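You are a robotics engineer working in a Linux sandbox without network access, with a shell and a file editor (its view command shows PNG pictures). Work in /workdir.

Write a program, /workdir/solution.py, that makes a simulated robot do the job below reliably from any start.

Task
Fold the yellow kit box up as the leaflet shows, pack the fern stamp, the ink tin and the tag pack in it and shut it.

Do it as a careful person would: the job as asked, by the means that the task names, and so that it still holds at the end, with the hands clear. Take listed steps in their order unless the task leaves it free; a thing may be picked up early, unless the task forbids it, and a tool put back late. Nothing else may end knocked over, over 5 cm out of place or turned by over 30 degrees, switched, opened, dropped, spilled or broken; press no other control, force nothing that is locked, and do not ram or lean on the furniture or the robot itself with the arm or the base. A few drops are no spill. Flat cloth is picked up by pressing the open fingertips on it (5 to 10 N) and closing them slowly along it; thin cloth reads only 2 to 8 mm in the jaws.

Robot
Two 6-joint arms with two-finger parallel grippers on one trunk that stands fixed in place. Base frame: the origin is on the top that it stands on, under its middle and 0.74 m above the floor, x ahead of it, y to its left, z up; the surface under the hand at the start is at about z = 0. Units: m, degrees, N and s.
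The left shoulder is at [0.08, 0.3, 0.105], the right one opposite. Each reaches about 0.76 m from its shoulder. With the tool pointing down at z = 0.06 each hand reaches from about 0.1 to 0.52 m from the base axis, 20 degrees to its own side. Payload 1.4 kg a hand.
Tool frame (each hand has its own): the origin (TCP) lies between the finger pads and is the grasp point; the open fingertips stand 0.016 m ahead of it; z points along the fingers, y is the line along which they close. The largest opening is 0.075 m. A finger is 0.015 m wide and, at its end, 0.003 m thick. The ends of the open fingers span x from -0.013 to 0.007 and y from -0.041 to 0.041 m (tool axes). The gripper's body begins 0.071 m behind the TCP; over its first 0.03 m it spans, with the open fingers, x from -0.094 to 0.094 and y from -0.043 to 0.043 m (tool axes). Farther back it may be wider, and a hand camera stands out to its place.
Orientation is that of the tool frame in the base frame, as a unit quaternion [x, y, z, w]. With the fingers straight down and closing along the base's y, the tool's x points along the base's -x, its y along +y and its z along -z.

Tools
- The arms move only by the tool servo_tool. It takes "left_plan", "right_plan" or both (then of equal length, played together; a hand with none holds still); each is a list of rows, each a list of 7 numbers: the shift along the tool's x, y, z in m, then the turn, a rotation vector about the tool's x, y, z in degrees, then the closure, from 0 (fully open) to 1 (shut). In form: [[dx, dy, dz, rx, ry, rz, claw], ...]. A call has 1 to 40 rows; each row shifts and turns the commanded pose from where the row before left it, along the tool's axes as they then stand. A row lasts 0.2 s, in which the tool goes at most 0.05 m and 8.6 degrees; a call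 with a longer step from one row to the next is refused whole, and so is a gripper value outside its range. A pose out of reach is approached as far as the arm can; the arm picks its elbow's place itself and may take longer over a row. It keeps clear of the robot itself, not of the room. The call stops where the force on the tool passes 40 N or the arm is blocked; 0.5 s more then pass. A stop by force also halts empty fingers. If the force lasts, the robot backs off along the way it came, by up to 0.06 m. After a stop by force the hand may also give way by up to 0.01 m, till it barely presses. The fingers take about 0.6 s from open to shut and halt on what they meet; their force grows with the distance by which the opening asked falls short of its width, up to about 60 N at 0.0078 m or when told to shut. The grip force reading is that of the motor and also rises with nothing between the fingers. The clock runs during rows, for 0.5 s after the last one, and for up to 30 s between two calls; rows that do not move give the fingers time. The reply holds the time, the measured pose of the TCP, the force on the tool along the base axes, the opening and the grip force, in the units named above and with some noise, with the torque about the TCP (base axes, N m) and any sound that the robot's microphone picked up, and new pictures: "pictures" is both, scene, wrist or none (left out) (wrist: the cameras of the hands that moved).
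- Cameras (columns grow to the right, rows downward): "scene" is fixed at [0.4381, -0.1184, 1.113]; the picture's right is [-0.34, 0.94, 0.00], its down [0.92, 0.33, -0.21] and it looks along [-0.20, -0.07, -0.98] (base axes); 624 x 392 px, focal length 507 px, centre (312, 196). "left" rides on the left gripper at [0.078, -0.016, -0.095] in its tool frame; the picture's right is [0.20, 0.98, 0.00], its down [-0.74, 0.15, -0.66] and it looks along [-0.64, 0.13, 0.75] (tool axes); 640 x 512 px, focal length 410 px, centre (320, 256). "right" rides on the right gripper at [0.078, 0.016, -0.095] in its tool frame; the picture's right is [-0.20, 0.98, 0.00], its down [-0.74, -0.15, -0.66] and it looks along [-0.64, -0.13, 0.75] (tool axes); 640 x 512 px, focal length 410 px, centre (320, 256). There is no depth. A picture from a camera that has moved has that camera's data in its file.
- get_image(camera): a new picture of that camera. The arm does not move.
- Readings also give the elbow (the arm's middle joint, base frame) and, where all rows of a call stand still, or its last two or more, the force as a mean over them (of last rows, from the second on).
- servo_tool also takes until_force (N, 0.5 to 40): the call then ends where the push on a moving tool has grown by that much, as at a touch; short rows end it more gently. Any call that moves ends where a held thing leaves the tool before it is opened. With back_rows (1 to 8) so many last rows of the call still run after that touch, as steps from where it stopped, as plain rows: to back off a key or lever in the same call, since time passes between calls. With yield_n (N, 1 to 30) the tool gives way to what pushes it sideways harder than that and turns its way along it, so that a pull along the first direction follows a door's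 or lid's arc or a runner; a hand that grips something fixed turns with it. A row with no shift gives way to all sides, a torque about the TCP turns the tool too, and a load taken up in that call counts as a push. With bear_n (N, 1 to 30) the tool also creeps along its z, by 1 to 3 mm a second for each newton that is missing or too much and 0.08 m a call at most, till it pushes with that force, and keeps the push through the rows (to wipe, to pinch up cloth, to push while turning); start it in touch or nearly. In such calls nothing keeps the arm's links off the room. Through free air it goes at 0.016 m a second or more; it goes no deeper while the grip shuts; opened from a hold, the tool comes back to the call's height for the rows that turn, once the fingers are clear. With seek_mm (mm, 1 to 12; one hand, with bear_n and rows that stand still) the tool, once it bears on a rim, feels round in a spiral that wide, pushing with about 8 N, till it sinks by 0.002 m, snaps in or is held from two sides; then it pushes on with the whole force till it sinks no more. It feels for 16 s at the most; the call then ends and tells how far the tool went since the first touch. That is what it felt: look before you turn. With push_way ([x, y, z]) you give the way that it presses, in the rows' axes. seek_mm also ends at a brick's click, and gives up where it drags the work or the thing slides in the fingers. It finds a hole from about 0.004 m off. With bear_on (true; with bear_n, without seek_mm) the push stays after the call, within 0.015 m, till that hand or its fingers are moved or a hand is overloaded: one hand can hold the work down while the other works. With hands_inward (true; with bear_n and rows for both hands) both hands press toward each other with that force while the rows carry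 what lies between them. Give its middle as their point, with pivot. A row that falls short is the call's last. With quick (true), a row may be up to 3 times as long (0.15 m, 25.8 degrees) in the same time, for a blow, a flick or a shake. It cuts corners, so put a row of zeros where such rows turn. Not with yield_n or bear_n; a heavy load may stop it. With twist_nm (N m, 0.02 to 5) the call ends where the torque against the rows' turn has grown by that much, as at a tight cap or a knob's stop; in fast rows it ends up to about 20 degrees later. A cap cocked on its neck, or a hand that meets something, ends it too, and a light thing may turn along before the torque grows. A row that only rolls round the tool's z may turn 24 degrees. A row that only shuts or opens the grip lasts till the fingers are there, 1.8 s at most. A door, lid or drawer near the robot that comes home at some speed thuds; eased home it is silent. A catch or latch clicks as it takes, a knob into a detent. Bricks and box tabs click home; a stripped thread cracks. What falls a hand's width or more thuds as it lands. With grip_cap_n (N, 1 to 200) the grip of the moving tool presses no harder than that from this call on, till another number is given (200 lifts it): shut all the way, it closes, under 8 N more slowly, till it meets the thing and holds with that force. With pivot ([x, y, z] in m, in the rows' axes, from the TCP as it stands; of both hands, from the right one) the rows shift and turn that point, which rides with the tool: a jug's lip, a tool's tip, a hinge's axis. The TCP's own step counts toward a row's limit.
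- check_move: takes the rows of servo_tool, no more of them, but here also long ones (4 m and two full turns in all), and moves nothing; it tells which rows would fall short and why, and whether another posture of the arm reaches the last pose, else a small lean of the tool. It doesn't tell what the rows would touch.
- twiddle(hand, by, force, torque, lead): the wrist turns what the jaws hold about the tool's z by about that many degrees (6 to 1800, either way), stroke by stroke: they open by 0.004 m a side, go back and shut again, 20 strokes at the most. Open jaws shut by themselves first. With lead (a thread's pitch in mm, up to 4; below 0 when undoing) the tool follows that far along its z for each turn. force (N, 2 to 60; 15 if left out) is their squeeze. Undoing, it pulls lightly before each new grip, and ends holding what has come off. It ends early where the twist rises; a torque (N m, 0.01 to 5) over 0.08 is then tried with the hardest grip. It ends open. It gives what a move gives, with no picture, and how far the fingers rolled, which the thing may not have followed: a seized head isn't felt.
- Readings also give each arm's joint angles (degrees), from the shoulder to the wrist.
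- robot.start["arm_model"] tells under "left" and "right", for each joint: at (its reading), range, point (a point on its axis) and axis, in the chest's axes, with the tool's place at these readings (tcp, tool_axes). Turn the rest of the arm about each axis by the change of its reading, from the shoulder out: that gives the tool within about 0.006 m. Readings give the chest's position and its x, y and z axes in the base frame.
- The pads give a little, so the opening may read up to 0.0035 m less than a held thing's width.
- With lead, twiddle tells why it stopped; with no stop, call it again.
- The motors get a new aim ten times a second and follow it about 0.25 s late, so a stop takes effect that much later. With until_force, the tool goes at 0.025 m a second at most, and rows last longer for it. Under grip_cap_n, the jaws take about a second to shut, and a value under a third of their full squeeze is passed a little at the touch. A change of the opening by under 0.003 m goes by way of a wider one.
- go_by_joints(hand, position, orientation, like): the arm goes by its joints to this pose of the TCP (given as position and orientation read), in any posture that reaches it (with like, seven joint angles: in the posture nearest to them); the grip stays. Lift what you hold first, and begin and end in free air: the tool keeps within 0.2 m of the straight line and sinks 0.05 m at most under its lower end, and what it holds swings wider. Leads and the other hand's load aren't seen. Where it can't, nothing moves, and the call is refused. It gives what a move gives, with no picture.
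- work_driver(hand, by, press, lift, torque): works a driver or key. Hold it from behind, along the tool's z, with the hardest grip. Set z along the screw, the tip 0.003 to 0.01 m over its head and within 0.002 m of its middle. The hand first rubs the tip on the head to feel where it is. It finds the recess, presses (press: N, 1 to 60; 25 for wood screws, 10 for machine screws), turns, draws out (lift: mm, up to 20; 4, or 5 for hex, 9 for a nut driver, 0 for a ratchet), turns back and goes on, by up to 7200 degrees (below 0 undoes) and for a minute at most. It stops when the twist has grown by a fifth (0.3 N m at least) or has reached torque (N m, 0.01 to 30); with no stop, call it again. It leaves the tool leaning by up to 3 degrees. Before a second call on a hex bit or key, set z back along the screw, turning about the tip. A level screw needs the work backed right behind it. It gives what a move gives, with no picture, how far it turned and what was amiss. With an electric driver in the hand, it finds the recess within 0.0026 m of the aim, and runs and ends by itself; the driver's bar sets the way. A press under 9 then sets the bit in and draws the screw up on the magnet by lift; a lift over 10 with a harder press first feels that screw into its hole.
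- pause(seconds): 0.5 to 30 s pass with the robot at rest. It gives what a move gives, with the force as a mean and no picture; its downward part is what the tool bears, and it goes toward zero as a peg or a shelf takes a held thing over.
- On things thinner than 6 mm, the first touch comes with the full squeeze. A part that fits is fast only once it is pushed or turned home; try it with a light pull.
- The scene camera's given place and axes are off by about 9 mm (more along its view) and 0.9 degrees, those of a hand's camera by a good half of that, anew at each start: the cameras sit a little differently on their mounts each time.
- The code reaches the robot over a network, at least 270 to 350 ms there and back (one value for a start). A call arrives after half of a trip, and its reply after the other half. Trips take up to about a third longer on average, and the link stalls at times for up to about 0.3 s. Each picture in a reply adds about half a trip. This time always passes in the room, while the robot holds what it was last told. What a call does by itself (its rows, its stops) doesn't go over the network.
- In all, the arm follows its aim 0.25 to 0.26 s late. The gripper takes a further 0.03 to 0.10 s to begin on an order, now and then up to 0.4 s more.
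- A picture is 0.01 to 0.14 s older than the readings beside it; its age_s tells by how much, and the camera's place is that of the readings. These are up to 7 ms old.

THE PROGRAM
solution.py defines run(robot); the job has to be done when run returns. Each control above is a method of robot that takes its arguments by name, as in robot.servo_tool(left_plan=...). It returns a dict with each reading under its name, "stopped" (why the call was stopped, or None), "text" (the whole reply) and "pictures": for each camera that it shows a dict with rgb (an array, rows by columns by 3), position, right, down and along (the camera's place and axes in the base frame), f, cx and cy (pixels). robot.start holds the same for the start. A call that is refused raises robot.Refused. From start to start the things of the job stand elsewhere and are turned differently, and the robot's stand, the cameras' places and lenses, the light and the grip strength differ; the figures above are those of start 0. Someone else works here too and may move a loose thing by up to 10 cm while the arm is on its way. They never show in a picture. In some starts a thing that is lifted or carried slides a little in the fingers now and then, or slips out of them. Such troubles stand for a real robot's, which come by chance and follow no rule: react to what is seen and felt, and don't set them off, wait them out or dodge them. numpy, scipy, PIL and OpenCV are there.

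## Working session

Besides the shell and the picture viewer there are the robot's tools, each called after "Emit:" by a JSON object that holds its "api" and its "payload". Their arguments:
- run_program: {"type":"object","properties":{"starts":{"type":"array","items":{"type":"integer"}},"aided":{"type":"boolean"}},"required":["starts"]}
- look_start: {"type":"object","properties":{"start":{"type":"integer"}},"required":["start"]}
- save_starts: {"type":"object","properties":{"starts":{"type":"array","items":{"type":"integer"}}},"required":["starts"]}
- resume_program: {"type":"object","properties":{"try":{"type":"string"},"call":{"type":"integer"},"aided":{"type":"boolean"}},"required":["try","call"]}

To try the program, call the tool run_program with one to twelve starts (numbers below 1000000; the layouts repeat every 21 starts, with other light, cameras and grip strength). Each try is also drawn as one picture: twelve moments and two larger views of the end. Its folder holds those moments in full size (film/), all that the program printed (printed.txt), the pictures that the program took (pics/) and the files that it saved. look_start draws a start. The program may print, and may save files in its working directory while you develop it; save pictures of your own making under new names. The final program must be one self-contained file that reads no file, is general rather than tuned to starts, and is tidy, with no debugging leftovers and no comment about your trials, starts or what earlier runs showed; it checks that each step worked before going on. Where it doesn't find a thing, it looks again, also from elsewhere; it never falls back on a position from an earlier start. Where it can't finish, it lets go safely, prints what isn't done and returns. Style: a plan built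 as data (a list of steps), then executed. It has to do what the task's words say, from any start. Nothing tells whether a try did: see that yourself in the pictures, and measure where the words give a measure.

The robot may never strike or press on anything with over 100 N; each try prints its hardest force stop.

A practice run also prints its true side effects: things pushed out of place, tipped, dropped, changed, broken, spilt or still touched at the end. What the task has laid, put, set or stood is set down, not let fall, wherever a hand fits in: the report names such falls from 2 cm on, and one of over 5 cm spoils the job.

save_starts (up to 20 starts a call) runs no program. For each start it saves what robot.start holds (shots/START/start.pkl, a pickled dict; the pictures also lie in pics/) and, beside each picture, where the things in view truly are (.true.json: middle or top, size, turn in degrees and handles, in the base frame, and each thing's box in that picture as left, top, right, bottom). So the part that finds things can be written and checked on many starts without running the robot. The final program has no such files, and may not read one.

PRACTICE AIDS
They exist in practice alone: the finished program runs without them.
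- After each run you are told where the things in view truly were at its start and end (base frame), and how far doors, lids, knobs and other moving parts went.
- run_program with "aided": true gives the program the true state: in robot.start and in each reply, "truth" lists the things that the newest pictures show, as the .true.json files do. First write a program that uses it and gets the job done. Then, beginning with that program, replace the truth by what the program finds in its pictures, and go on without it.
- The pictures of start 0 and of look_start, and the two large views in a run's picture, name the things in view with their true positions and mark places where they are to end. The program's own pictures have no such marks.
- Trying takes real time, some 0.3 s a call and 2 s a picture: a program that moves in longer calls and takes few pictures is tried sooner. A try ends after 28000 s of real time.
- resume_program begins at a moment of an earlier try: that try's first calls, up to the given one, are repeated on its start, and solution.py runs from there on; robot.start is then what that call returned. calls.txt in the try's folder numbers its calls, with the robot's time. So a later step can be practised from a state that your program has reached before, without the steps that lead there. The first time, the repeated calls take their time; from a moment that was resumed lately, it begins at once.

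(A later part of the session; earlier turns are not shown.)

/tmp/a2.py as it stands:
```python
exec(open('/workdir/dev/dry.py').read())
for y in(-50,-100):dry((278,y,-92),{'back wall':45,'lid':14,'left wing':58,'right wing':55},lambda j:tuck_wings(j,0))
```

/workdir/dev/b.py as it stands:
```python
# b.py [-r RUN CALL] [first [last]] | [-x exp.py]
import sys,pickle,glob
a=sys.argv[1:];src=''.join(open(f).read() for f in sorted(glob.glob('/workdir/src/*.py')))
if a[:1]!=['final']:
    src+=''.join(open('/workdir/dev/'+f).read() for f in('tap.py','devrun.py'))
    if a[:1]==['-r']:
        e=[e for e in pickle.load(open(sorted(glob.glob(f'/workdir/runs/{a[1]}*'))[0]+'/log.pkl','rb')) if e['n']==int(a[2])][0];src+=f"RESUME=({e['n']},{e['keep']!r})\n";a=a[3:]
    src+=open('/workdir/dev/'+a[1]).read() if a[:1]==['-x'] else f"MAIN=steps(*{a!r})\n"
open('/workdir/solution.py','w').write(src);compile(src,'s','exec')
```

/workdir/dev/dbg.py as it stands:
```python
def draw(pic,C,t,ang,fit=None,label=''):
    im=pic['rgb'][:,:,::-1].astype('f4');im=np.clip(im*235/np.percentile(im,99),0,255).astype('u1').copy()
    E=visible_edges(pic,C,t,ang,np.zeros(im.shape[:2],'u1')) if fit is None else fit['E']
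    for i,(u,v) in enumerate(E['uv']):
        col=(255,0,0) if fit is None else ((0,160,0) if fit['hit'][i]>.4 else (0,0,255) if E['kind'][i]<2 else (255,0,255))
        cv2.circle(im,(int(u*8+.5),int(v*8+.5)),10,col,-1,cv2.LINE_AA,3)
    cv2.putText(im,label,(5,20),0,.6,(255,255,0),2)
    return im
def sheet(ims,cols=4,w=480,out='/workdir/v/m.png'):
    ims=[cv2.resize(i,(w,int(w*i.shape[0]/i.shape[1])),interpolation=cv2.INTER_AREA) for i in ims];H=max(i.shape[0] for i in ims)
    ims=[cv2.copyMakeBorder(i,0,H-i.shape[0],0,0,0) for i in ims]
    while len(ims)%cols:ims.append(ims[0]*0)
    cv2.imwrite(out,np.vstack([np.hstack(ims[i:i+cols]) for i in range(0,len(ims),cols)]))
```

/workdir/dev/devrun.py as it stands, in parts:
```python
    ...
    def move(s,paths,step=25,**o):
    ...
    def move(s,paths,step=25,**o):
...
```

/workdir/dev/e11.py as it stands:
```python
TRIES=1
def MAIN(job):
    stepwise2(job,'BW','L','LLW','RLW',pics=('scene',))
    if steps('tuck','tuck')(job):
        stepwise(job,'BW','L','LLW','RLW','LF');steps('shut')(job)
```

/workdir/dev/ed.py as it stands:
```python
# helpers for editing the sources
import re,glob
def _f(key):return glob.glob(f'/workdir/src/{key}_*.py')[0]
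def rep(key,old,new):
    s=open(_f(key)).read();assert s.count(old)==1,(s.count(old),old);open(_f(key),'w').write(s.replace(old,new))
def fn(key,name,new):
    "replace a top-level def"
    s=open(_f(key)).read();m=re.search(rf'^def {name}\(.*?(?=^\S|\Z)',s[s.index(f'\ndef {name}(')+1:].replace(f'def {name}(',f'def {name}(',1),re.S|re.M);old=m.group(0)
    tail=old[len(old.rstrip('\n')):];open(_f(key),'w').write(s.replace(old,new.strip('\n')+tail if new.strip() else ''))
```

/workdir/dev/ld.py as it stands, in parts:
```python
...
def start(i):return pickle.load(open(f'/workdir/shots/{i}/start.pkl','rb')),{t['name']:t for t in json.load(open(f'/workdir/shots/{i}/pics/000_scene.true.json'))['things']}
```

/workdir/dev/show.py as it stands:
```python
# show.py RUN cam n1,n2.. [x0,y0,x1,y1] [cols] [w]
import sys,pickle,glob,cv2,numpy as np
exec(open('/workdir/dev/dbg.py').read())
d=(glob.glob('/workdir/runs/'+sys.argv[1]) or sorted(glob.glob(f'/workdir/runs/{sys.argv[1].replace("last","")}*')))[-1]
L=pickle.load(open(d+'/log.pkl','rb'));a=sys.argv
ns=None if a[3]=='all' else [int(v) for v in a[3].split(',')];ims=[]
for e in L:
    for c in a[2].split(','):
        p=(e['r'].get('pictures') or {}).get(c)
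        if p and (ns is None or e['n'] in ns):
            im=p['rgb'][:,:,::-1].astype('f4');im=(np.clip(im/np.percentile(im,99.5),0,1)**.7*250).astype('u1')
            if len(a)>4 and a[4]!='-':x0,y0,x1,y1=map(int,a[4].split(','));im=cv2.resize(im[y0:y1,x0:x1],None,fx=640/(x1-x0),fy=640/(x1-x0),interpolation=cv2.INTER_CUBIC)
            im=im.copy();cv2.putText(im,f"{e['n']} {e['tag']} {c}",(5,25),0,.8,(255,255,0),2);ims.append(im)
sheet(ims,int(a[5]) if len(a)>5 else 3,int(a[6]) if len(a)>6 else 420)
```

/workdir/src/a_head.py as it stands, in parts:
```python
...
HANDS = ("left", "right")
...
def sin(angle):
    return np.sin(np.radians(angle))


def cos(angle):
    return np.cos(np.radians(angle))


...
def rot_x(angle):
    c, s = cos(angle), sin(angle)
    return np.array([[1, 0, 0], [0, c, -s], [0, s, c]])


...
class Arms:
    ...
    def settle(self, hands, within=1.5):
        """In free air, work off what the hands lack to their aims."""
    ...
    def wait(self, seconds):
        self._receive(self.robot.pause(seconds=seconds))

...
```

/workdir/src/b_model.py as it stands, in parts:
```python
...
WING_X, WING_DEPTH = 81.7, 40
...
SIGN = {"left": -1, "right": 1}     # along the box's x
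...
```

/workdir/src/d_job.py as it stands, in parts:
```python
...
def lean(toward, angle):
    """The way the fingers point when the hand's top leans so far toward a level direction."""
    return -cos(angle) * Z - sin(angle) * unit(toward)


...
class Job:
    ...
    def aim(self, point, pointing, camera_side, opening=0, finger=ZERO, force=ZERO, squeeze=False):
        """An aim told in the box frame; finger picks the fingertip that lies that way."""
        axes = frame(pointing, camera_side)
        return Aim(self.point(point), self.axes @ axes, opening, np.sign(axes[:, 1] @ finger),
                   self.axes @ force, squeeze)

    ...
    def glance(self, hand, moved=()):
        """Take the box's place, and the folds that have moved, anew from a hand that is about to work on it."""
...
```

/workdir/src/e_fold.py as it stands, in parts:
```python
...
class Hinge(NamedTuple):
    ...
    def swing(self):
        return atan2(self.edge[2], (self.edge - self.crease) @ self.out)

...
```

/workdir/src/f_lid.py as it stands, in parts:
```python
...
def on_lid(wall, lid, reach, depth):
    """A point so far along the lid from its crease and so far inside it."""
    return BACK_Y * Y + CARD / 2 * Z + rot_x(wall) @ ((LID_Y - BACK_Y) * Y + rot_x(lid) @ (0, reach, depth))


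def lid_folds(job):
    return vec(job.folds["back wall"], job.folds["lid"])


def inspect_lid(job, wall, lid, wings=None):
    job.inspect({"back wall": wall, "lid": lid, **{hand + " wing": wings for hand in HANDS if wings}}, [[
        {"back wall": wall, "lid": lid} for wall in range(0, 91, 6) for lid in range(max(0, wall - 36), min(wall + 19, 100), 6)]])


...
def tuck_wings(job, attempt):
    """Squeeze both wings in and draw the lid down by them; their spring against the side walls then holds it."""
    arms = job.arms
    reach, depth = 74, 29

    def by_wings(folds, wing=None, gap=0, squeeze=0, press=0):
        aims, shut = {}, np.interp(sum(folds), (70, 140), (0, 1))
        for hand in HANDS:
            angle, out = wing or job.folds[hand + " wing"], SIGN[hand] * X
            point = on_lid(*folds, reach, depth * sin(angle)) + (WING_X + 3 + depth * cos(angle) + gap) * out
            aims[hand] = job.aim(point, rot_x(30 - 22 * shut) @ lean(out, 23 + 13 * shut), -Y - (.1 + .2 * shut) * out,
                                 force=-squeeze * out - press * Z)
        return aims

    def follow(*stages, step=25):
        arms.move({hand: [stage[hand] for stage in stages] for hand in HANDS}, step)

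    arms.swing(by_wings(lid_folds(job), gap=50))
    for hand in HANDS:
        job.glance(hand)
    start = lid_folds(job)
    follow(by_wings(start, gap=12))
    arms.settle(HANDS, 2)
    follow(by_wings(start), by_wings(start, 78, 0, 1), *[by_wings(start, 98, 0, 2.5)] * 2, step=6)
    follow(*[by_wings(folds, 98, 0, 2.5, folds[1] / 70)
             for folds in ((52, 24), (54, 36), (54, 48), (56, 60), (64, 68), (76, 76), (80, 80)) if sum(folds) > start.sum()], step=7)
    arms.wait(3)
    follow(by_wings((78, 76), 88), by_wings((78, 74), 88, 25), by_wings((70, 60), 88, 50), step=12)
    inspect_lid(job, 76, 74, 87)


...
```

```bash
cd /workdir; ./o
```

```text
runs/064_start7
== @609 tuck the wings in
   @611 see1 0.77 -4.6,5.2,1.4
   @612 see1 0.72 -7.7,-1.1,0.6
#614 |-109,128,109 r,d 71,24 lag -0,-1,1 |115,130,115 r,d 78,25 lag 2,1,-6 box 281,-54,-94 BW=45 L=14 LLW=59 RLW=52
#619 |-102,130,109 r,d 72,26 lag 4,-3,1 |109,133,107 r,d 72,22 lag -6,-1,2 box 280,-55,-94 BW=43 L=14 LLW=67 RLW=57
#621 |-93,129,110 r,d 72,28 lag 4,-4,2 |98,130,110 r,d 73,28 lag -6,-3,2 box 280,-55,-94 BW=42 L=14 LLW=82 RLW=74
#623 |-84,128,111 r,d 72,29 lag 3,-2,1 |85,129,110 r,d 73,28 lag -4,-2,2 box 279,-56,-94 BW=42 L=14 LLW=101 RLW=94
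#625 |-83,128,111 r,d 72,29 lag 3,-2,1 |86,129,110 r,d 73,28 lag -4,-2,2 box 279,-55,-94 BW=42 L=14 LLW=101 RLW=94
#627 |-81,100,117 r,d 71,29 lag 1,-3,1 |85,101,118 r,d 71,29 lag -4,-2,1 box 278,-55,-94 BW=54 L=16 LLW=103 RLW=95
#629 |-79,78,114 r,d 66,33 lag -0,-2,1 |85,80,115 r,d 67,31 lag -3,-2,0 box 278,-55,-94 BW=61 L=20 LLW=104 RLW=95
#631 |-70,59,108 r,d 29,86 lag -7,1,-1 |80,62,110 r,d 33,85 lag 5,3,-3 box 278,-51,-95 BW=42 L=13 LLW=60 RLW=55
#633 |-68,45,99 r,d 13,93 lag -7,-0,-3 |82,46,96 r,d 12,90 lag 3,3,-1 box 278,-51,-95 BW=42 L=13 LLW=60 RLW=55
#635 |-68,27,85 r,d -8,99 lag -8,-1,-4 |83,28,81 r,d -10,96 lag 3,3,-1 box 278,-51,-95 BW=42 L=13 LLW=60 RLW=55
#637 |-70,9,60 r,d -38,99 lag -5,-1,-2 |84,12,58 r,d -39,96 lag 3,2,0 box 278,-51,-95 BW=42 L=13 LLW=60 RLW=55
#639 |-68,4,49 r,d -50,97 lag -6,0,-2 |82,10,51 r,d -46,93 lag 4,-0,-3 box 278,-51,-95 BW=41 L=13 LLW=60 RLW=55
#642 |-80,7,54 r,d -45,97 lag -2,0,1 |90,12,56 r,d -41,95 lag -1,0,-1 box 277,-53,-95 BW=41 L=13 LLW=60 RLW=55
#644 |-106,7,57 r,d -43,99 lag -1,-0,1 |116,14,58 r,d -38,95 lag -1,-0,-0 box 277,-53,-95 BW=41 L=13 LLW=60 RLW=55
#646 |-132,23,85 r,d -11,103 lag -1,-1,0 |140,29,85 r,d -8,98 lag -1,1,0 box 277,-53,-95 BW=41 L=13 LLW=60 RLW=55
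   @651 see3 0.93 -5.7,3.7,-0.0 BW~40 L~15(13) LLW~63(60) RLW~60(55)
NOT DONE tuck the wings in
== @651 end t=1252.1
```

```bash
cd /workdir; cat > /tmp/p.py <<'EOF'
exec(open('/workdir/dev/ed.py').read())
rep('f','reach, depth = 74, 29','reach, depth = 102, 24')
rep('f','''    follow(by_wings(start), by_wings(start, 78, 0, 1), *[by_wings(start, 98, 0, 2.5)] * 2, step=6)
    follow(*[by_wings(folds, 98, 0, 2.5, folds[1] / 70)
             for folds in ((52, 24), (54, 36), (54, 48), (56, 60), (64, 68), (76, 76), (80, 80)) if sum(folds) > start.sum()], step=7)
    arms.wait(3)
    follow(by_wings((78, 76), 88), by_wings((78, 74), 88, 25), by_wings((70, 60), 88, 50), step=12)
    inspect_lid(job, 76, 74, 87)''','''    follow(by_wings(start), by_wings(start, 84, 0, 2.5), step=6)
    follow(*[by_wings(folds, 84, 0, 2.5, .3) for folds in np.linspace(start, (88, 34), 7)[1:]],
           *[by_wings((88, lid), 97, 0, 3.5, .6) for lid in (36, 42, 48, 56, 64, 70)], step=7)
    arms.wait(3)
    follow(by_wings((88, 70), 88), by_wings((88, 68), 88, 25), by_wings((80, 55), 88, 50), step=12)
    inspect_lid(job, 85, 68, 87)''')
EOF
python3 /tmp/p.py; python3 /tmp/a2.py; python3 dev/b.py -r 062 609 -x e11.py
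```

```text
 (278, -50, -92) 
 (278, -100, -92) follow camr 102 
```

Emit:
{"api": "resume_program", "payload": {"try": "062_start7", "call": 609, "aided": true}}

```text
start 7: the program ran to its end; ended at 1260 s after 48 calls; force stops 0; side effects: none; picture: runs/065_start7/film.png
truly, at the start (base frame, m): yellow kit box middle [0.264, -0.109, 0.002], turned 32.0 degrees; fern stamp middle [0.378, -0.389, 0.015], turned 90.0 degrees; yellow kit box inside top [0.263, -0.108, 0.003], turned 32.0 degrees; ink tin middle [0.29, -0.39, 0.015], turned 90.0 degrees; tag pack middle [0.202, -0.39, 0.015], turned 90.0 degrees; yellow kit box inner wall middle [0.346, -0.241, 0.002], turned to 0.0 degrees (shut 90.0, open 0.0); yellow t-shirt middle [0.3, 0.234, 0.032], its own corners (two of the hem, then the upper outer ends) [[0.332, 0.212, 0.001], [0.332, 0.232, 0.003], [0.284, 0.324, 0.001], [0.364, 0.172, 0.006]], the middle of its top edge [0.189, 0.2, 0.004], 21% lying open; yellow kit box wall top middle [0.332, -0.218, 0.002], turned to -0.0 degrees (shut 90.0, open 0.0); yellow kit box front wall middle [0.317, -0.195, 0.002], turned to -0.0 degrees (shut 90.0, open 0.0); goods board middle [0.29, -0.39, 0.003], turned 90.0 degrees; yellow kit box right front ear middle [0.412, -0.138, 0.002], turned to -0.0 degrees (shut 90.0, open 0.0); yellow kit box left front ear middle [0.224, -0.255, 0.002], turned to -0.0 degrees (shut 90.0, open 0.0); yellow kit box right lid wing middle [0.243, 0.113, 0.002], turned to 0.0 degrees (shut 90.0, open 0.0); yellow kit box right side middle [0.357, -0.051, 0.002], turned to 0.0 degrees (shut 90.0, open 0.0); yellow kit box left side middle [0.17, -0.168, 0.002], turned to 0.0 degrees (shut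 90.0, open 0.0); yellow kit box right back ear middle [0.304, 0.034, 0.002], turned to 0.0 degrees (shut 90.0, open 0.0)
truly, at the end (base frame, m): yellow kit box middle [0.267, -0.053, 0.002], turned -92.0 degrees; fern stamp middle [0.272, -0.011, 0.012], turned 88.0 degrees; yellow kit box inside top [0.269, -0.053, 0.003], turned -92.0 degrees; ink tin middle [0.296, -0.083, 0.012], turned 88.0 degrees; tag pack middle [0.242, -0.081, 0.012], turned 88.0 degrees; yellow kit box right front ear middle [0.192, -0.107, 0.025], turned to 89.6 degrees (shut 90.0, open 0.0); yellow kit box right side middle [0.264, -0.139, 0.026], turned to 90.2 degrees (shut 90.0, open 0.0); yellow t-shirt middle [0.3, 0.234, 0.032], its own corners (two of the hem, then the upper outer ends) [[0.332, 0.212, 0.001], [0.332, 0.232, 0.003], [0.284, 0.324, 0.001], [0.364, 0.172, 0.006]], the middle of its top edge [0.188, 0.2, 0.004], 21% lying open; yellow kit box wall top middle [0.194, -0.05, 0.05], turned to 80.2 degrees (shut 90.0, open 0.0); yellow kit box left side middle [0.271, 0.033, 0.026], turned to 91.2 degrees (shut 90.0, open 0.0); yellow kit box left front ear middle [0.196, 0.007, 0.025], turned to 89.6 degrees (shut 90.0, open 0.0); yellow kit box inner wall middle [0.198, -0.05, 0.027], turned to 98.8 degrees (shut 90.0, open 0.0); yellow kit box front wall middle [0.191, -0.05, 0.026], turned to 89.5 degrees (shut 90.0, open 0.0); yellow kit box right back ear middle [0.339, -0.115, 0.025], turned to 88.8 degrees (shut 90.0, open 0.0); yellow kit box left back ear middle [0.343, 0.003, 0.025], turned to 90.5 degrees (shut 90.0, open 0.0); yellow kit box left lid wing middle [0.415, 0.032, 0.102], turned to 58.8 degrees (shut 90.0, open 0.0)
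truly, parts that move: yellow kit box inner wall turns from 90 (shut) to 0 (open) degrees: 0 at the start, 0 to 98.8 on the way, 98.8 at the end; yellow kit box wall top turns from 90 (shut) to 0 (open) degrees: -0 at the start, -0 to 80.2 on the way, 80.2 at the end; yellow kit box front wall turns from 90 (shut) to 0 (open) degrees: -0 at the start, -0 to 89.5 on the way, 89.5 at the end; yellow kit box right front ear turns from 90 (shut) to 0 (open) degrees: -0 at the start, -0 to 89.6 on the way, 89.6 at the end; yellow kit box left front ear turns from 90 (shut) to 0 (open) degrees: -0 at the start, -0 to 89.6 on the way, 89.6 at the end; yellow kit box right lid wing turns from 90 (shut) to 0 (open) degrees: 0 at the start, 0 to 92.2 on the way, 52.6 at the end; yellow kit box right side turns from 90 (shut) to 0 (open) degrees: 0 at the start, 0 to 90.2 on the way, 90.2 at the end; yellow kit box left side turns from 90 (shut) to 0 (open) degrees: 0 at the start, 0 to 91.2 on the way, 91.2 at the end
```

```bash
cd /workdir; ./o
```

```text
runs/065_start7
== @609 tuck the wings in
   @611 see1 0.77 -3.7,5.5,0.9
   @612 see1 0.73 -5.3,0.5,-0.1
#614 |-107,149,130 r,d 101,17 lag -0,-1,2 |111,150,141 r,d 110,22 lag 2,-1,-10 box 281,-54,-94 BW=45 L=14 LLW=59 RLW=52
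#619 |-101,149,130 r,d 100,20 lag 5,1,2 |107,152,128 r,d 100,17 lag -6,-1,2 box 280,-54,-94 BW=44 L=14 LLW=68 RLW=57
#621 |-89,145,132 r,d 100,24 lag 3,1,1 |90,147,131 r,d 100,22 lag -3,-1,3 box 280,-55,-94 BW=43 L=14 LLW=92 RLW=82
#623 |-87,125,141 r,d 101,22 lag 3,1,1 |93,124,139 r,d 99,22 lag -3,-2,3 box 279,-55,-93 BW=52 L=15 LLW=92 RLW=81
#625 |-87,101,145 r,d 100,20 lag 3,1,1 |93,101,144 r,d 98,20 lag -3,-2,3 box 278,-54,-93 BW=61 L=17 LLW=92 RLW=81
#627 |-88,77,146 r,d 98,21 lag 3,2,1 |92,80,144 r,d 97,18 lag -3,-3,3 box 276,-54,-93 BW=69 L=18 LLW=91 RLW=80
#629 |-87,54,142 r,d 95,41 lag 2,4,1 |93,54,141 r,d 93,41 lag -2,-3,3 box 275,-54,-92 BW=69 L=20 LLW=91 RLW=79
#631 |-86,32,134 r,d 95,20 lag 2,4,1 |92,33,134 r,d 94,19 lag -2,-4,2 box 274,-53,-92 BW=85 L=22 LLW=90 RLW=79
#633 |-86,14,124 r,d 94,21 lag 1,4,-0 |92,17,122 r,d 91,19 lag -3,-2,2 box 269,-53,-93 BW=90 L=27 LLW=90 RLW=79
#635 |-82,12,121 r,d 93,21 lag 2,4,0 |86,15,119 r,d 90,20 lag -2,-1,2 box 268,-53,-93 BW=90 L=28 LLW=100 RLW=92
#637 |-80,4,112 r,d 91,24 lag 1,5,1 |86,8,111 r,d 89,22 lag -2,-1,1 box 268,-52,-93 BW=90 L=34 LLW=100 RLW=92
#639 |-75,3,108 r,d -4,133 lag -5,2,-5 |80,-2,105 r,d -10,135 lag 3,2,-1 box 267,-53,-92 BW=41 L=13 LLW=59 RLW=53
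#641 |-74,-3,96 r,d -17,131 lag -6,2,-6 |79,-8,92 r,d -24,132 lag 4,1,-1 box 267,-53,-92 BW=41 L=13 LLW=59 RLW=53
#643 |-74,-9,82 r,d -32,127 lag -7,3,-6 |78,-12,79 r,d -36,128 lag 5,1,-2 box 267,-53,-92 BW=41 L=13 LLW=59 RLW=53
#645 |-73,-11,73 r,d -40,123 lag -7,3,-7 |77,-15,69 r,d -46,124 lag 6,1,-3 box 267,-53,-92 BW=41 L=13 LLW=59 RLW=53
#648 |-86,-10,65 r,d -46,119 lag 1,2,1 |88,-15,63 r,d -51,121 lag -1,1,3 box 267,-53,-92 BW=41 L=13 LLW=59 RLW=53
#650 |-111,-9,70 r,d -42,120 lag 2,2,-0 |113,-15,68 r,d -47,124 lag -2,1,2 box 267,-53,-92 BW=41 L=13 LLW=59 RLW=53
#652 |-134,12,106 r,d -0,124 lag 0,3,-1 |138,5,101 r,d -9,127 lag -1,1,4 box 267,-53,-92 BW=41 L=13 LLW=59 RLW=53
   @657 see3 0.90 -5.6,3.9,-0.2 BW~39 L~15 LLW~60 RLW~60(53)
NOT DONE tuck the wings in
== @657 end t=1258.4
```

```bash
cd /workdir; cat > /tmp/p.py <<'EOF'
exec(open('/workdir/dev/ed.py').read())
fn('f','tuck_wings','''def tuck_wings(job, attempt):
    """Squeeze both wings in and draw the lid down by them; their spring against the side walls then holds it."""
    arms = job.arms
    reach, depth = 100, 19

    def by_wings(folds, wing=None, gap=0, squeeze=0):
        aims = {}
        for hand in HANDS:
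            angle, out = wing or job.folds[hand + " wing"], SIGN[hand] * X
            point = on_lid(*folds, reach, depth * sin(angle)) + (WING_X + 4 + depth * cos(angle) + gap) * out
            pointing = rot_x(np.interp(sum(folds), (60, 110), (12, 0))) @ lean(out, 16)
            aims[hand] = job.aim(point, pointing, -Y, force=-squeeze * out)
        return aims

    def follow(*stages, step=25):
        arms.move({hand: [stage[hand] for stage in stages] for hand in HANDS}, step)

    arms.swing(by_wings(lid_folds(job), gap=55))
    for hand in HANDS:
        job.glance(hand)
    start = lid_folds(job)
    follow(by_wings(start, gap=22))
    arms.settle(HANDS, 2)
    follow(by_wings(start, gap=6), by_wings(start, 84, 0, 2.8), step=6)
    follow(*[by_wings(folds, 84, 0, 2.8) for folds in np.linspace(start, (84, 24), 6)[1:]],
           *[by_wings(folds, 95, 0, 8) for folds in ((84, 24), (88, 32), (88, 42), (88, 52), (88, 62), (88, 70))], step=7)
    arms.wait(3)
    follow(by_wings((88, 70), 88), by_wings((88, 68), 88, 25), by_wings((80, 55), 88, 50), step=12)
    inspect_lid(job, 85, 68, 87)
''')
EOF
python3 /tmp/p.py; python3 /tmp/a2.py; python3 dev/b.py -r 062 609 -x e11.py
```

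```text
 (278, -50, -92) 
 (278, -100, -92) 
```

Emit:
{"api": "resume_program", "payload": {"try": "062_start7", "call": 609, "aided": true}}

```text
start 7: the program ran to its end; ended at 1258 s after 46 calls; force stops 0; side effects: none; picture: runs/066_start7/film.png
truly, at the start (base frame, m): yellow kit box middle [0.264, -0.109, 0.002], turned 32.0 degrees; fern stamp middle [0.378, -0.389, 0.015], turned 90.0 degrees; yellow kit box inside top [0.263, -0.108, 0.003], turned 32.0 degrees; ink tin middle [0.29, -0.39, 0.015], turned 90.0 degrees; tag pack middle [0.202, -0.39, 0.015], turned 90.0 degrees; yellow kit box inner wall middle [0.346, -0.241, 0.002], turned to 0.0 degrees (shut 90.0, open 0.0); yellow t-shirt middle [0.3, 0.234, 0.032], its own corners (two of the hem, then the upper outer ends) [[0.332, 0.212, 0.001], [0.332, 0.232, 0.003], [0.284, 0.324, 0.001], [0.364, 0.172, 0.006]], the middle of its top edge [0.189, 0.2, 0.004], 21% lying open; yellow kit box wall top middle [0.332, -0.218, 0.002], turned to -0.0 degrees (shut 90.0, open 0.0); yellow kit box front wall middle [0.317, -0.195, 0.002], turned to -0.0 degrees (shut 90.0, open 0.0); goods board middle [0.29, -0.39, 0.003], turned 90.0 degrees; yellow kit box right front ear middle [0.412, -0.138, 0.002], turned to -0.0 degrees (shut 90.0, open 0.0); yellow kit box left front ear middle [0.224, -0.255, 0.002], turned to -0.0 degrees (shut 90.0, open 0.0); yellow kit box right lid wing middle [0.243, 0.113, 0.002], turned to 0.0 degrees (shut 90.0, open 0.0); yellow kit box right side middle [0.357, -0.051, 0.002], turned to 0.0 degrees (shut 90.0, open 0.0); yellow kit box left side middle [0.17, -0.168, 0.002], turned to 0.0 degrees (shut 90.0, open 0.0); yellow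 kit box right back ear middle [0.304, 0.034, 0.002], turned to 0.0 degrees (shut 90.0, open 0.0)
truly, at the end (base frame, m): yellow kit box middle [0.231, -0.05, 0.002], turned -94.0 degrees; fern stamp middle [0.236, -0.009, 0.012], turned 87.0 degrees; yellow kit box inside top [0.233, -0.05, 0.003], turned -94.0 degrees; ink tin middle [0.259, -0.082, 0.012], turned 86.0 degrees; tag pack middle [0.206, -0.078, 0.012], turned 86.0 degrees; yellow kit box right lid wing middle [0.286, -0.138, 0.094], turned to 84.4 degrees (shut 90.0, open 0.0); yellow kit box left lid wing middle [0.297, 0.029, 0.094], turned to 85.7 degrees (shut 90.0, open 0.0); yellow kit box right side middle [0.225, -0.137, 0.026], turned to 88.6 degrees (shut 90.0, open 0.0); yellow kit box lid flap middle [0.26, -0.052, 0.153], turned to 93.7 degrees (shut 90.0, open 0.0); yellow kit box right front ear middle [0.154, -0.103, 0.026], turned to 89.7 degrees (shut 90.0, open 0.0); yellow t-shirt middle [0.3, 0.234, 0.032], its own corners (two of the hem, then the upper outer ends) [[0.332, 0.212, 0.001], [0.332, 0.232, 0.003], [0.284, 0.324, 0.001], [0.364, 0.172, 0.006]], the middle of its top edge [0.188, 0.2, 0.004], 21% lying open; yellow kit box left side middle [0.237, 0.036, 0.026], turned to 89.3 degrees (shut 90.0, open 0.0); yellow kit box wall top middle [0.158, -0.045, 0.05], turned to 80.2 degrees (shut 90.0, open 0.0); yellow kit box left front ear middle [0.162, 0.012, 0.026], turned to 89.6 degrees (shut 90.0, open 0.0); yellow kit box right back ear middle [0.301, -0.115, 0.026], turned to 88.9 degrees (shut 90.0, open 0.0); yellow kit box lid middle [0.309, -0.056, 0.1], turned to 71.5 degrees (shut 90.0, open 0.0)
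truly, parts that move: yellow kit box inner wall turns from 90 (shut) to 0 (open) degrees: 0 at the start, 0 to 98.8 on the way, 98.8 at the end; yellow kit box wall top turns from 90 (shut) to 0 (open) degrees: -0 at the start, -0 to 80.2 on the way, 80.2 at the end; yellow kit box front wall turns from 90 (shut) to 0 (open) degrees: -0 at the start, -0 to 89.5 on the way, 89.5 at the end; yellow kit box right front ear turns from 90 (shut) to 0 (open) degrees: -0 at the start, -0 to 89.7 on the way, 89.7 at the end; yellow kit box left front ear turns from 90 (shut) to 0 (open) degrees: -0 at the start, -0 to 89.6 on the way, 89.6 at the end; yellow kit box right lid wing turns from 90 (shut) to 0 (open) degrees: 0 at the start, 0 to 92.9 on the way, 84.4 at the end; yellow kit box right side turns from 90 (shut) to 0 (open) degrees: 0 at the start, 0 to 90.8 on the way, 88.6 at the end; yellow kit box left side turns from 90 (shut) to 0 (open) degrees: 0 at the start, 0 to 91.6 on the way, 89.3 at the end
```

```bash
cd /workdir; ./o
```

```text
runs/066_start7
== @609 tuck the wings in
   @611 see1 0.63 -4.9,5.1,1.3
   @612 see1 0.86 -6.9,0.9,-0.6
#614 |-112,153,127 r,d 100,12 lag -2,-2,0 |121,150,136 r,d 107,19 lag 2,-1,-10 box 281,-53,-94 BW=45 L=14 LLW=59 RLW=52
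#619 |-104,152,129 r,d 101,15 lag 5,-1,-1 |111,151,125 r,d 97,14 lag -4,-1,2 box 281,-54,-94 BW=44 L=14 LLW=62 RLW=54
#621 |-87,151,130 r,d 101,20 lag 1,-1,-1 |91,148,128 r,d 98,21 lag -1,-0,1 box 280,-55,-94 BW=43 L=14 LLW=90 RLW=83
#623 |-87,130,135 r,d 97,19 lag 1,-1,4 |90,127,135 r,d 96,22 lag -1,-0,4 box 279,-55,-94 BW=49 L=17 LLW=90 RLW=84
#625 |-88,109,141 r,d 97,18 lag 1,-0,3 |91,107,141 r,d 96,21 lag -2,0,3 box 275,-55,-94 BW=59 L=15 LLW=89 RLW=82
#627 |-89,102,144 r,d 97,27 lag 1,0,3 |89,102,144 r,d 97,27 lag -1,-2,3 box 258,-54,-94 BW=59 L=15 LLW=88 RLW=82
#629 |-89,102,142 r,d 95,27 lag 1,1,3 |89,102,142 r,d 95,27 lag -1,-1,3 box 234,-52,-94 BW=59 L=15 LLW=88 RLW=81
#631 |-86,82,139 r,d 92,34 lag 1,0,-0 |91,80,139 r,d 92,37 lag -1,-2,-0 box 233,-51,-93 BW=59 L=21 LLW=88 RLW=81
#633 |-85,81,139 r,d 91,37 lag 0,1,-0 |83,81,140 r,d 91,36 lag 0,-1,-1 box 232,-53,-94 BW=59 L=21 LLW=91 RLW=93
#635 |-85,62,135 r,d 92,38 lag -0,-1,-8 |82,65,133 r,d 91,35 lag 0,-5,-6 box 231,-53,-94 BW=59 L=31 LLW=91 RLW=93
#637 |-85,50,122 r,d 89,28 lag -0,-1,-7 |83,52,120 r,d 87,27 lag 0,-5,-6 box 231,-53,-94 BW=59 L=46 LLW=92 RLW=92
#639 |-84,41,105 r,d 86,7 lag -0,-2,-5 |84,41,103 r,d 85,8 lag 0,-3,-4 box 231,-52,-94 BW=59 L=70 LLW=91 RLW=91
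#641 |-82,37,97 r,d 83,11 lag -2,-5,-14 |83,36,94 r,d 81,13 lag 1,-6,-11 box 231,-51,-94 BW=59 L=73 LLW=93 RLW=92
#643 |-81,36,89 r,d 78,17 lag -2,-8,-19 |82,34,87 r,d 77,20 lag 2,-8,-17 box 231,-51,-94 BW=59 L=73 LLW=94 RLW=93
#646 |-86,30,80 r,d 75,28 lag 2,-2,-10 |87,30,79 r,d 74,29 lag 1,-3,-9 box 231,-50,-94 BW=59 L=73 LLW=88 RLW=89
#648 |-109,25,71 r,d 71,38 lag -1,4,2 |111,26,74 r,d 72,36 lag 2,1,-1 box 231,-50,-94 BW=59 L=72 LLW=86 RLW=84
#650 |-136,50,105 r,d 88,22 lag 1,1,2 |139,49,106 r,d 90,23 lag -1,-0,1 box 231,-50,-94 BW=45 L=72 LLW=86 RLW=84
#654 inspect t0  tin=259,-82,12,86,0  
   @655 see3 0.43 43.1,-2.1,-0.6 BW~78(45) L~48(72) LLW~87 RLW~87(84)
   @655 see3 0.43 43.1,-2.1,-0.6 BW~66(45) L~66(72) LLW~58(86) RLW~51(84)
   @655 see3 0.81 -7.0,3.3,0.2 BW~46 L~71 LLW~85 RLW~83
NOT DONE tuck the wings in
== @655 end t=1256.9
```

```bash
cd /workdir; python3 dev/show.py 066 left,right 654,655 - 2 640
```

```text
(no output)
```

View /workdir/v/m.png

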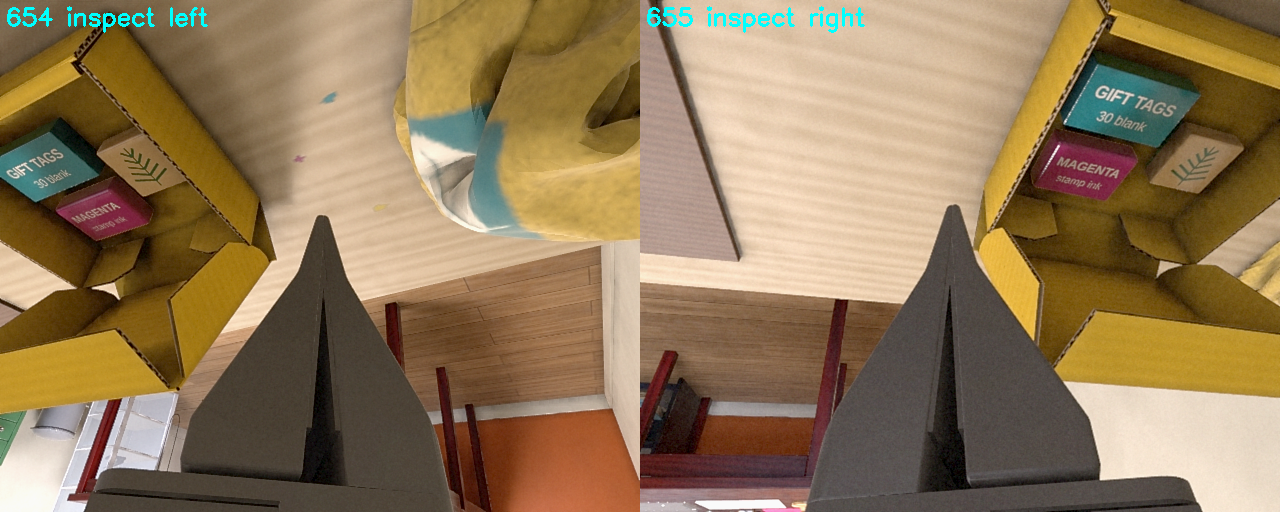

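```bash
cd /workdir; cat > /tmp/p.py <<'EOF'
exec(open('/workdir/dev/ed.py').read())
rep('f','''    follow(*[by_wings(folds, 84, 0, 2.8) for folds in np.linspace(start, (84, 24), 6)[1:]],
           *[by_wings(folds, 95, 0, 8) for folds in ((84, 24), (88, 32), (88, 42), (88, 52), (88, 62), (88, 70))], step=7)
''','''    follow(*[by_wings(folds, 84, 0, 2.8, .5) for folds in np.linspace(start, (70, 30), 5)[1:]],
           *[by_wings(folds, 95, 0, 7, .5) for folds in ((72, 32), (80, 38), (86, 46), (88, 54), (88, 62), (88, 69))], step=7)
''')
rep('f','gap=0, squeeze=0):','gap=0, squeeze=0, press=0):')
rep('f','force=-squeeze * out)','force=-squeeze * out - press * Z)')
rep('f','reach, depth = 100, 19','depth = 19')
rep('f','on_lid(*folds, reach, depth * sin(angle))','on_lid(*folds, reach, depth * sin(angle))')
rep('f','''        aims = {}
''','''        aims, reach = {}, np.interp(sum(folds), (60, 100), (102, 97))
''')
EOF
python3 /tmp/p.py; sed -i "s/pics=('scene',)/pics=('right',)/" dev/e11.py; python3 dev/b.py -r 062 609 -x e11.py
```

```text
(no output)
```

Emit:
{"api": "resume_program", "payload": {"try": "062_start7", "call": 609, "aided": true}}

```text
start 7: the program ran to its end; ended at 1256 s after 44 calls; force stops 0; side effects: none; picture: runs/067_start7/film.png
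truly, at the start (base frame, m): yellow kit box middle [0.264, -0.109, 0.002], turned 32.0 degrees; fern stamp middle [0.378, -0.389, 0.015], turned 90.0 degrees; yellow kit box inside top [0.263, -0.108, 0.003], turned 32.0 degrees; ink tin middle [0.29, -0.39, 0.015], turned 90.0 degrees; tag pack middle [0.202, -0.39, 0.015], turned 90.0 degrees; yellow kit box inner wall middle [0.346, -0.241, 0.002], turned to 0.0 degrees (shut 90.0, open 0.0); yellow t-shirt middle [0.3, 0.234, 0.032], its own corners (two of the hem, then the upper outer ends) [[0.332, 0.212, 0.001], [0.332, 0.232, 0.003], [0.284, 0.324, 0.001], [0.364, 0.172, 0.006]], the middle of its top edge [0.189, 0.2, 0.004], 21% lying open; yellow kit box wall top middle [0.332, -0.218, 0.002], turned to -0.0 degrees (shut 90.0, open 0.0); yellow kit box front wall middle [0.317, -0.195, 0.002], turned to -0.0 degrees (shut 90.0, open 0.0); goods board middle [0.29, -0.39, 0.003], turned 90.0 degrees; yellow kit box right front ear middle [0.412, -0.138, 0.002], turned to -0.0 degrees (shut 90.0, open 0.0); yellow kit box left front ear middle [0.224, -0.255, 0.002], turned to -0.0 degrees (shut 90.0, open 0.0); yellow kit box right lid wing middle [0.243, 0.113, 0.002], turned to 0.0 degrees (shut 90.0, open 0.0); yellow kit box right side middle [0.357, -0.051, 0.002], turned to 0.0 degrees (shut 90.0, open 0.0); yellow kit box left side middle [0.17, -0.168, 0.002], turned to 0.0 degrees (shut 90.0, open 0.0); yellow kit box right back ear middle [0.304, 0.034, 0.002], turned to 0.0 degrees (shut 90.0, open 0.0)
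truly, at the end (base frame, m): yellow kit box middle [0.275, -0.053, 0.002], turned -94.0 degrees; fern stamp middle [0.28, -0.013, 0.012], turned 87.0 degrees; yellow kit box inside top [0.277, -0.054, 0.003], turned -94.0 degrees; ink tin middle [0.303, -0.085, 0.012], turned 86.0 degrees; tag pack middle [0.249, -0.082, 0.012], turned 86.0 degrees; yellow kit box right lid wing middle [0.286, -0.138, 0.084], turned to 85.9 degrees (shut 90.0, open 0.0); yellow kit box lid flap middle [0.241, -0.051, 0.127], turned to 93.7 degrees (shut 90.0, open 0.0); yellow kit box right front ear middle [0.198, -0.106, 0.026], turned to 89.6 degrees (shut 90.0, open 0.0); yellow kit box left lid wing middle [0.298, 0.027, 0.084], turned to 89.2 degrees (shut 90.0, open 0.0); yellow kit box right side middle [0.269, -0.14, 0.026], turned to 89.0 degrees (shut 90.0, open 0.0); yellow t-shirt middle [0.3, 0.234, 0.032], its own corners (two of the hem, then the upper outer ends) [[0.332, 0.212, 0.001], [0.332, 0.232, 0.003], [0.284, 0.324, 0.001], [0.364, 0.172, 0.006]], the middle of its top edge [0.188, 0.2, 0.004], 21% lying open; yellow kit box wall top middle [0.202, -0.048, 0.05], turned to 80.2 degrees (shut 90.0, open 0.0); yellow kit box left side middle [0.281, 0.032, 0.026], turned to 91.3 degrees (shut 90.0, open 0.0); yellow kit box left front ear middle [0.206, 0.008, 0.025], turned to 89.6 degrees (shut 90.0, open 0.0); yellow kit box lid middle [0.306, -0.056, 0.096], turned to 59.6 degrees (shut 90.0, open 0.0); yellow kit box inner wall middle [0.206, -0.048, 0.027], turned to 98.8 degrees (shut 90.0, open 0.0)
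truly, parts that move: yellow kit box inner wall turns from 90 (shut) to 0 (open) degrees: 0 at the start, 0 to 98.8 on the way, 98.8 at the end; yellow kit box wall top turns from 90 (shut) to 0 (open) degrees: -0 at the start, -0 to 80.2 on the way, 80.2 at the end; yellow kit box front wall turns from 90 (shut) to 0 (open) degrees: -0 at the start, -0 to 89.5 on the way, 89.5 at the end; yellow kit box right front ear turns from 90 (shut) to 0 (open) degrees: -0 at the start, -0 to 89.6 on the way, 89.6 at the end; yellow kit box left front ear turns from 90 (shut) to 0 (open) degrees: -0 at the start, -0 to 89.6 on the way, 89.6 at the end; yellow kit box right lid wing turns from 90 (shut) to 0 (open) degrees: 0 at the start, 0 to 92.1 on the way, 85.9 at the end; yellow kit box right side turns from 90 (shut) to 0 (open) degrees: 0 at the start, 0 to 90.5 on the way, 89 at the end; yellow kit box left side turns from 90 (shut) to 0 (open) degrees: 0 at the start, 0 to 91.3 on the way, 91.3 at the end
```

```bash
cd /workdir; ./o 5
```

```text
runs/067_start7
#619 |-105,151,136 r,d 107,17 lag 6,-0,-6 |111,155,126 r,d 101,9 lag -4,-5,2 box 282,-54,-94 BW=45 L=13 LLW=62 RLW=53
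#621 |-88,150,138 r,d 107,23 lag 3,-0,-7 |90,152,128 r,d 101,16 lag 1,-4,2 box 281,-54,-94 BW=44 L=13 LLW=90 RLW=83
#623 |-88,131,143 r,d 105,23 lag 2,-1,-5 |90,132,135 r,d 98,19 lag -1,-3,4 box 277,-55,-94 BW=50 L=15 LLW=90 RLW=83
#625 |-87,110,147 r,d 103,20 lag 2,1,-4 |91,109,140 r,d 96,19 lag -1,-4,3 box 275,-55,-93 BW=58 L=17 LLW=89 RLW=81
#627 |-88,86,148 r,d 102,21 lag 2,0,-5 |91,89,141 r,d 94,18 lag -1,-5,2 box 275,-54,-94 BW=65 L=20 LLW=88 RLW=79
#629 |-89,63,143 r,d 97,19 lag 3,2,-4 |91,66,137 r,d 91,16 lag -2,-4,2 box 274,-54,-94 BW=73 L=22 LLW=86 RLW=78
#631 |-84,58,143 r,d 98,19 lag 2,-1,-6 |84,61,137 r,d 91,17 lag 1,-5,0 box 273,-54,-94 BW=75 L=22 LLW=93 RLW=92
#633 |-84,29,134 r,d 97,19 lag 1,1,-8 |85,31,126 r,d 90,20 lag 0,-3,-0 box 273,-54,-94 BW=84 L=27 LLW=94 RLW=91
#635 |-84,9,117 r,d 94,24 lag 0,-0,-8 |84,7,113 r,d 91,28 lag 0,-0,-3 box 273,-54,-94 BW=87 L=34 LLW=94 RLW=90
#637 |-84,-4,102 r,d 98,32 lag 0,1,-7 |85,-6,97 r,d 95,36 lag -0,1,-2 box 274,-54,-94 BW=81 L=50 LLW=92 RLW=90
#639 |-83,-11,92 r,d 100,36 lag 1,2,-10 |85,-12,87 r,d 98,40 lag 0,1,-5 box 274,-53,-94 BW=77 L=59 LLW=92 RLW=90
#641 |-83,-13,84 r,d 97,40 lag 0,1,-14 |85,-14,81 r,d 96,44 lag 1,1,-10 box 274,-53,-94 BW=78 L=60 LLW=92 RLW=90
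#642 tuck_wings t1245  box=275,-53,2,-94,0 BW=79  
#644 |-90,-15,77 r,d 94,45 lag 5,2,-8 |90,-16,69 r,d 90,51 lag -3,1,-1 box 275,-53,-94 BW=79 L=60 LLW=89 RLW=86
#646 |-112,-12,75 r,d 90,44 lag 3,-0,-3 |113,-13,70 r,d 88,48 lag -0,-2,2 box 275,-53,-94 BW=79 L=60 LLW=89 RLW=86
#648 |-138,8,107 r,d 96,7 lag 3,1,-2 |139,8,102 r,d 93,11 lag -1,-2,3 box 275,-53,-94 BW=79 L=60 LLW=89 RLW=86
   @653 see3 0.82 -6.0,2.5,-0.0 BW~79 L~59 LLW~89 RLW~86
NOT DONE tuck the wings in
== @653 end t=1254.8
```

```bash
cd /workdir; sed -n 1,62p src/b_model.py; python3 dev/show.py 067 left,right 652,653 - 2 640; grep -E 'LLW|RLW' runs/057*/out.txt | tail -22 | cut -c1-200 | sed 's/ z .* box/ box/'
```

```text
# ---------------------------------------------------------------- shapes

CARD = 2.8
SIDE_X, SIDE_DEPTH = 86.8, 47.9
EAR_Y = 73.4
FRONT_Y, TOP_Y, INNER_Y, INNER_DEPTH = -76.9, -124.7, -131.4, 46.1
BACK_Y, LID_Y, FLAP_Y, FLAP_DEPTH = 76, 124.6, 267.7, 39
WING_X, WING_DEPTH = 81.7, 40
SLOTS = [[(a, -73), (a, -67.5), (b, -67.5), (b, -73)] for a, b in ((29, 66), (-66, -29))]
SIGN = {"left": -1, "right": 1}     # along the box's x


class Panel(NamedTuple):
    parent: str
    crease: tuple       # a point of its crease in the flat blank
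    axis: tuple         # it folds up about this
    outline: list


def blank_panels():
    def mirrored(*half):
        return list(half) + [(-x, y) for x, y in reversed(half)]

    panels = {
        "base": Panel("", (0, 0), (1, 0), mirrored((SIDE_X, FRONT_Y), (SIDE_X, BACK_Y))),
        "front wall": Panel("base", (0, FRONT_Y), (-1, 0), mirrored((88, TOP_Y), (88, FRONT_Y))),
        "wall top": Panel("front wall", (0, TOP_Y), (-1, 0), mirrored((83.5, INNER_Y), (83.5, TOP_Y))),
        "inner wall": Panel("wall top", (0, INNER_Y), (-1, 0), mirrored(
            (30, -177.5), (32, -180.5), (63, -180.5), (65, -177.5), (80, -177.5), (83.5, INNER_Y))),
        "back wall": Panel("base", (0, BACK_Y), (1, 0), mirrored((SIDE_X, BACK_Y), (SIDE_X, LID_Y))),
        "lid": Panel("back wall", (0, LID_Y), (1, 0), mirrored((WING_X, LID_Y), (WING_X, FLAP_Y))),
        "flap": Panel("lid", (0, FLAP_Y), (1, 0), mirrored((78, FLAP_Y), (65, FLAP_Y + FLAP_DEPTH)))}
    for name, sign in SIGN.items():
        def placed(*outline):
            return [(sign * x, y) for x, y in outline][::sign]

        panels[name + " side"] = Panel("base", (sign * SIDE_X, 0), (0, -sign), placed(
            (SIDE_X, -EAR_Y), (134.7, -EAR_Y), (134.7, EAR_Y), (SIDE_X, EAR_Y)))
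        panels[name + " front ear"] = Panel(name + " side", (0, -EAR_Y), (-1, 0), placed(
            (89.5, -132.7), (122, -132.7), (132.7, -113), (132.7, -EAR_Y), (89.5, -EAR_Y)))
        panels[name + " back ear"] = Panel(name + " side", (0, EAR_Y), (1, 0), placed(
            (89.5, EAR_Y), (132.7, EAR_Y), (132.7, 110), (122, 128.2), (89.5, 128.2)))
        panels[name + " wing"] = Panel("lid", (sign * WING_X, 0), (0, -sign), placed(
            (WING_X, 130.5), (93, 134.3), (104.4, 145.6), (114.3, 159.8), (121.7, 176), (121.7, 246),
            (WING_X, 261.5)))
    return panels


PANELS = blank_panels()
FOLDS = [name for name in PANELS if name not in ("base", "wall top")]   # the inner wall's fold includes the top's


def panel_frames(folds):
    """For each panel, the turn and shift that take it from the flat blank to its place."""
    top = min(90, folds["inner wall"])
    angles = {**folds, "wall top": top, "inner wall": folds["inner wall"] - top}
    frames = {"base": (np.eye(3), vec(0, 0, 1.6))}
    for name, panel in PANELS.items():
        if panel.parent:
            angle = angles[name]
            fold = rot_x(panel.axis[0] * angle) if panel.axis[0] else rot_y(panel.axis[1] * angle)
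#613 t1214  act 12.1,216.5,107.3 lag -1,2,2 box 268,-79,-91 BW=28.5 L=20.2 LF=101.1 LLW=99.2 RLW=90.3
#614 t1216  act 11.3,193.7,125.9 lag 0,3,4 box 268,-79,-91 BW=34.8 L=23.4 LF=101.1 LLW=99.2 RLW=90.3
#615 t1217  act 11.6,167.0,142.5 lag 0,5,5 box 268,-79,-91 BW=41.9 L=26.3 LF=101.1 LLW=99.2 RLW=90.3
#616 t1219  act 10.3,141.4,154.5 lag -2,4,5 box 267,-80,-92 BW=49.0 L=27.9 LF=101.1 LLW=99.2 RLW=90.2
#617 t1220  act 10.6,111.3,165.1 lag -2,4,2 box 268,-80,-92 BW=54.9 L=30.5 LF=101.1 LLW=99.2 RLW=90.2
#618 t1222  act 9.9,82.4,169.1 lag -3,5,2 box 268,-81,-93 BW=61.0 L=33.3 LF=101.1 LLW=99.2 RLW=90.2
#619 t1223  act 9.3,58.8,167.9 lag -1,3,-0 box 268,-81,-93 BW=68.1 L=35.2 LF=101.1 LLW=99.2 RLW=90.2
#620 t1224  act 5.1,39.2,159.4 lag -2,3,-0 box 263,-84,-97 BW=77.4 L=35.2 LF=101.1 LLW=99.2 RLW=90.2
#621 t1226  act 4.6,18.5,148.2 lag -2,3,-1 box 262,-86,-99 BW=86.1 L=35.1 LF=101.1 LLW=99.2 RLW=90.2
#622 t1227  act 4.2,0.5,134.3 lag -1,3,-2 box 261,-88,-99 BW=90.5 L=41.5 LF=101.1 LLW=99.2 RLW=90.2
#623 t1229  act 6.3,-18.1,105.4 lag -1,2,-3 box 262,-88,-99 BW=90.5 L=59.9 LF=101.1 LLW=99.2 RLW=90.2
#626 t1236  act 7.9,-21.3,94.5 lag -2,3,-3 box 262,-88,-100 BW=90.5 L=66.4 LF=101.1 LLW=99.2 RLW=90.2
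#627 t1237  act 9.1,-23.4,85.5 lag -2,3,-4 box 262,-88,-100 BW=90.5 L=71.6 LF=101.0 LLW=99.1 RLW=90.2
#628 t1238  act 9.9,-25.0,75.1 lag -3,4,-2 box 262,-88,-100 BW=90.5 L=77.8 LF=100.9 LLW=99.1 RLW=90.2
#629 t1240  act 10.1,-25.8,64.5 lag -3,5,-3 box 262,-88,-100 BW=90.5 L=84.2 LF=100.9 LLW=99.1 RLW=90.2
#630 t1241  act 10.4,-25.0,53.6 lag -4,6,-2 box 262,-88,-100 BW=90.5 L=90.9 LF=100.8 LLW=99.1 RLW=90.2
#631 t1242  act 11.2,-27.9,50.9 lag -5,9,1 box 262,-88,-100 BW=90.5 L=92.5 LF=100.8 LLW=99.1 RLW=90.2
#633 t1248  act 8.8,-22.4,56.8 lag -0,2,-2 box 263,-86,-100 BW=88.0 L=91.8 LF=100.8 LLW=99.1 RLW=90.2
#634 t1250  act 8.4,-21.1,80.6 lag 0,2,-2 box 261,-86,-100 BW=86.0 L=79.4 LF=100.8 LLW=99.1 RLW=90.2
#635 t1251  act 8.8,-13.2,107.7 lag -1,2,-2 box 259,-85,-100 BW=83.4 L=66.6 LF=100.8 LLW=99.1 RLW=90.2
#636 t1253  act 5.5,1.6,132.1 lag -0,4,-0 box 259,-85,-100 BW=77.2 L=59.1 LF=100.8 LLW=99.1 RLW=90.2
#637 t1255  act -0.9,45.6,182.6 lag -0,2,-1 box 257,-84,-101 BW=52.6 L=56.2 LF=100.8 LLW=99.1 RLW=90.2
```

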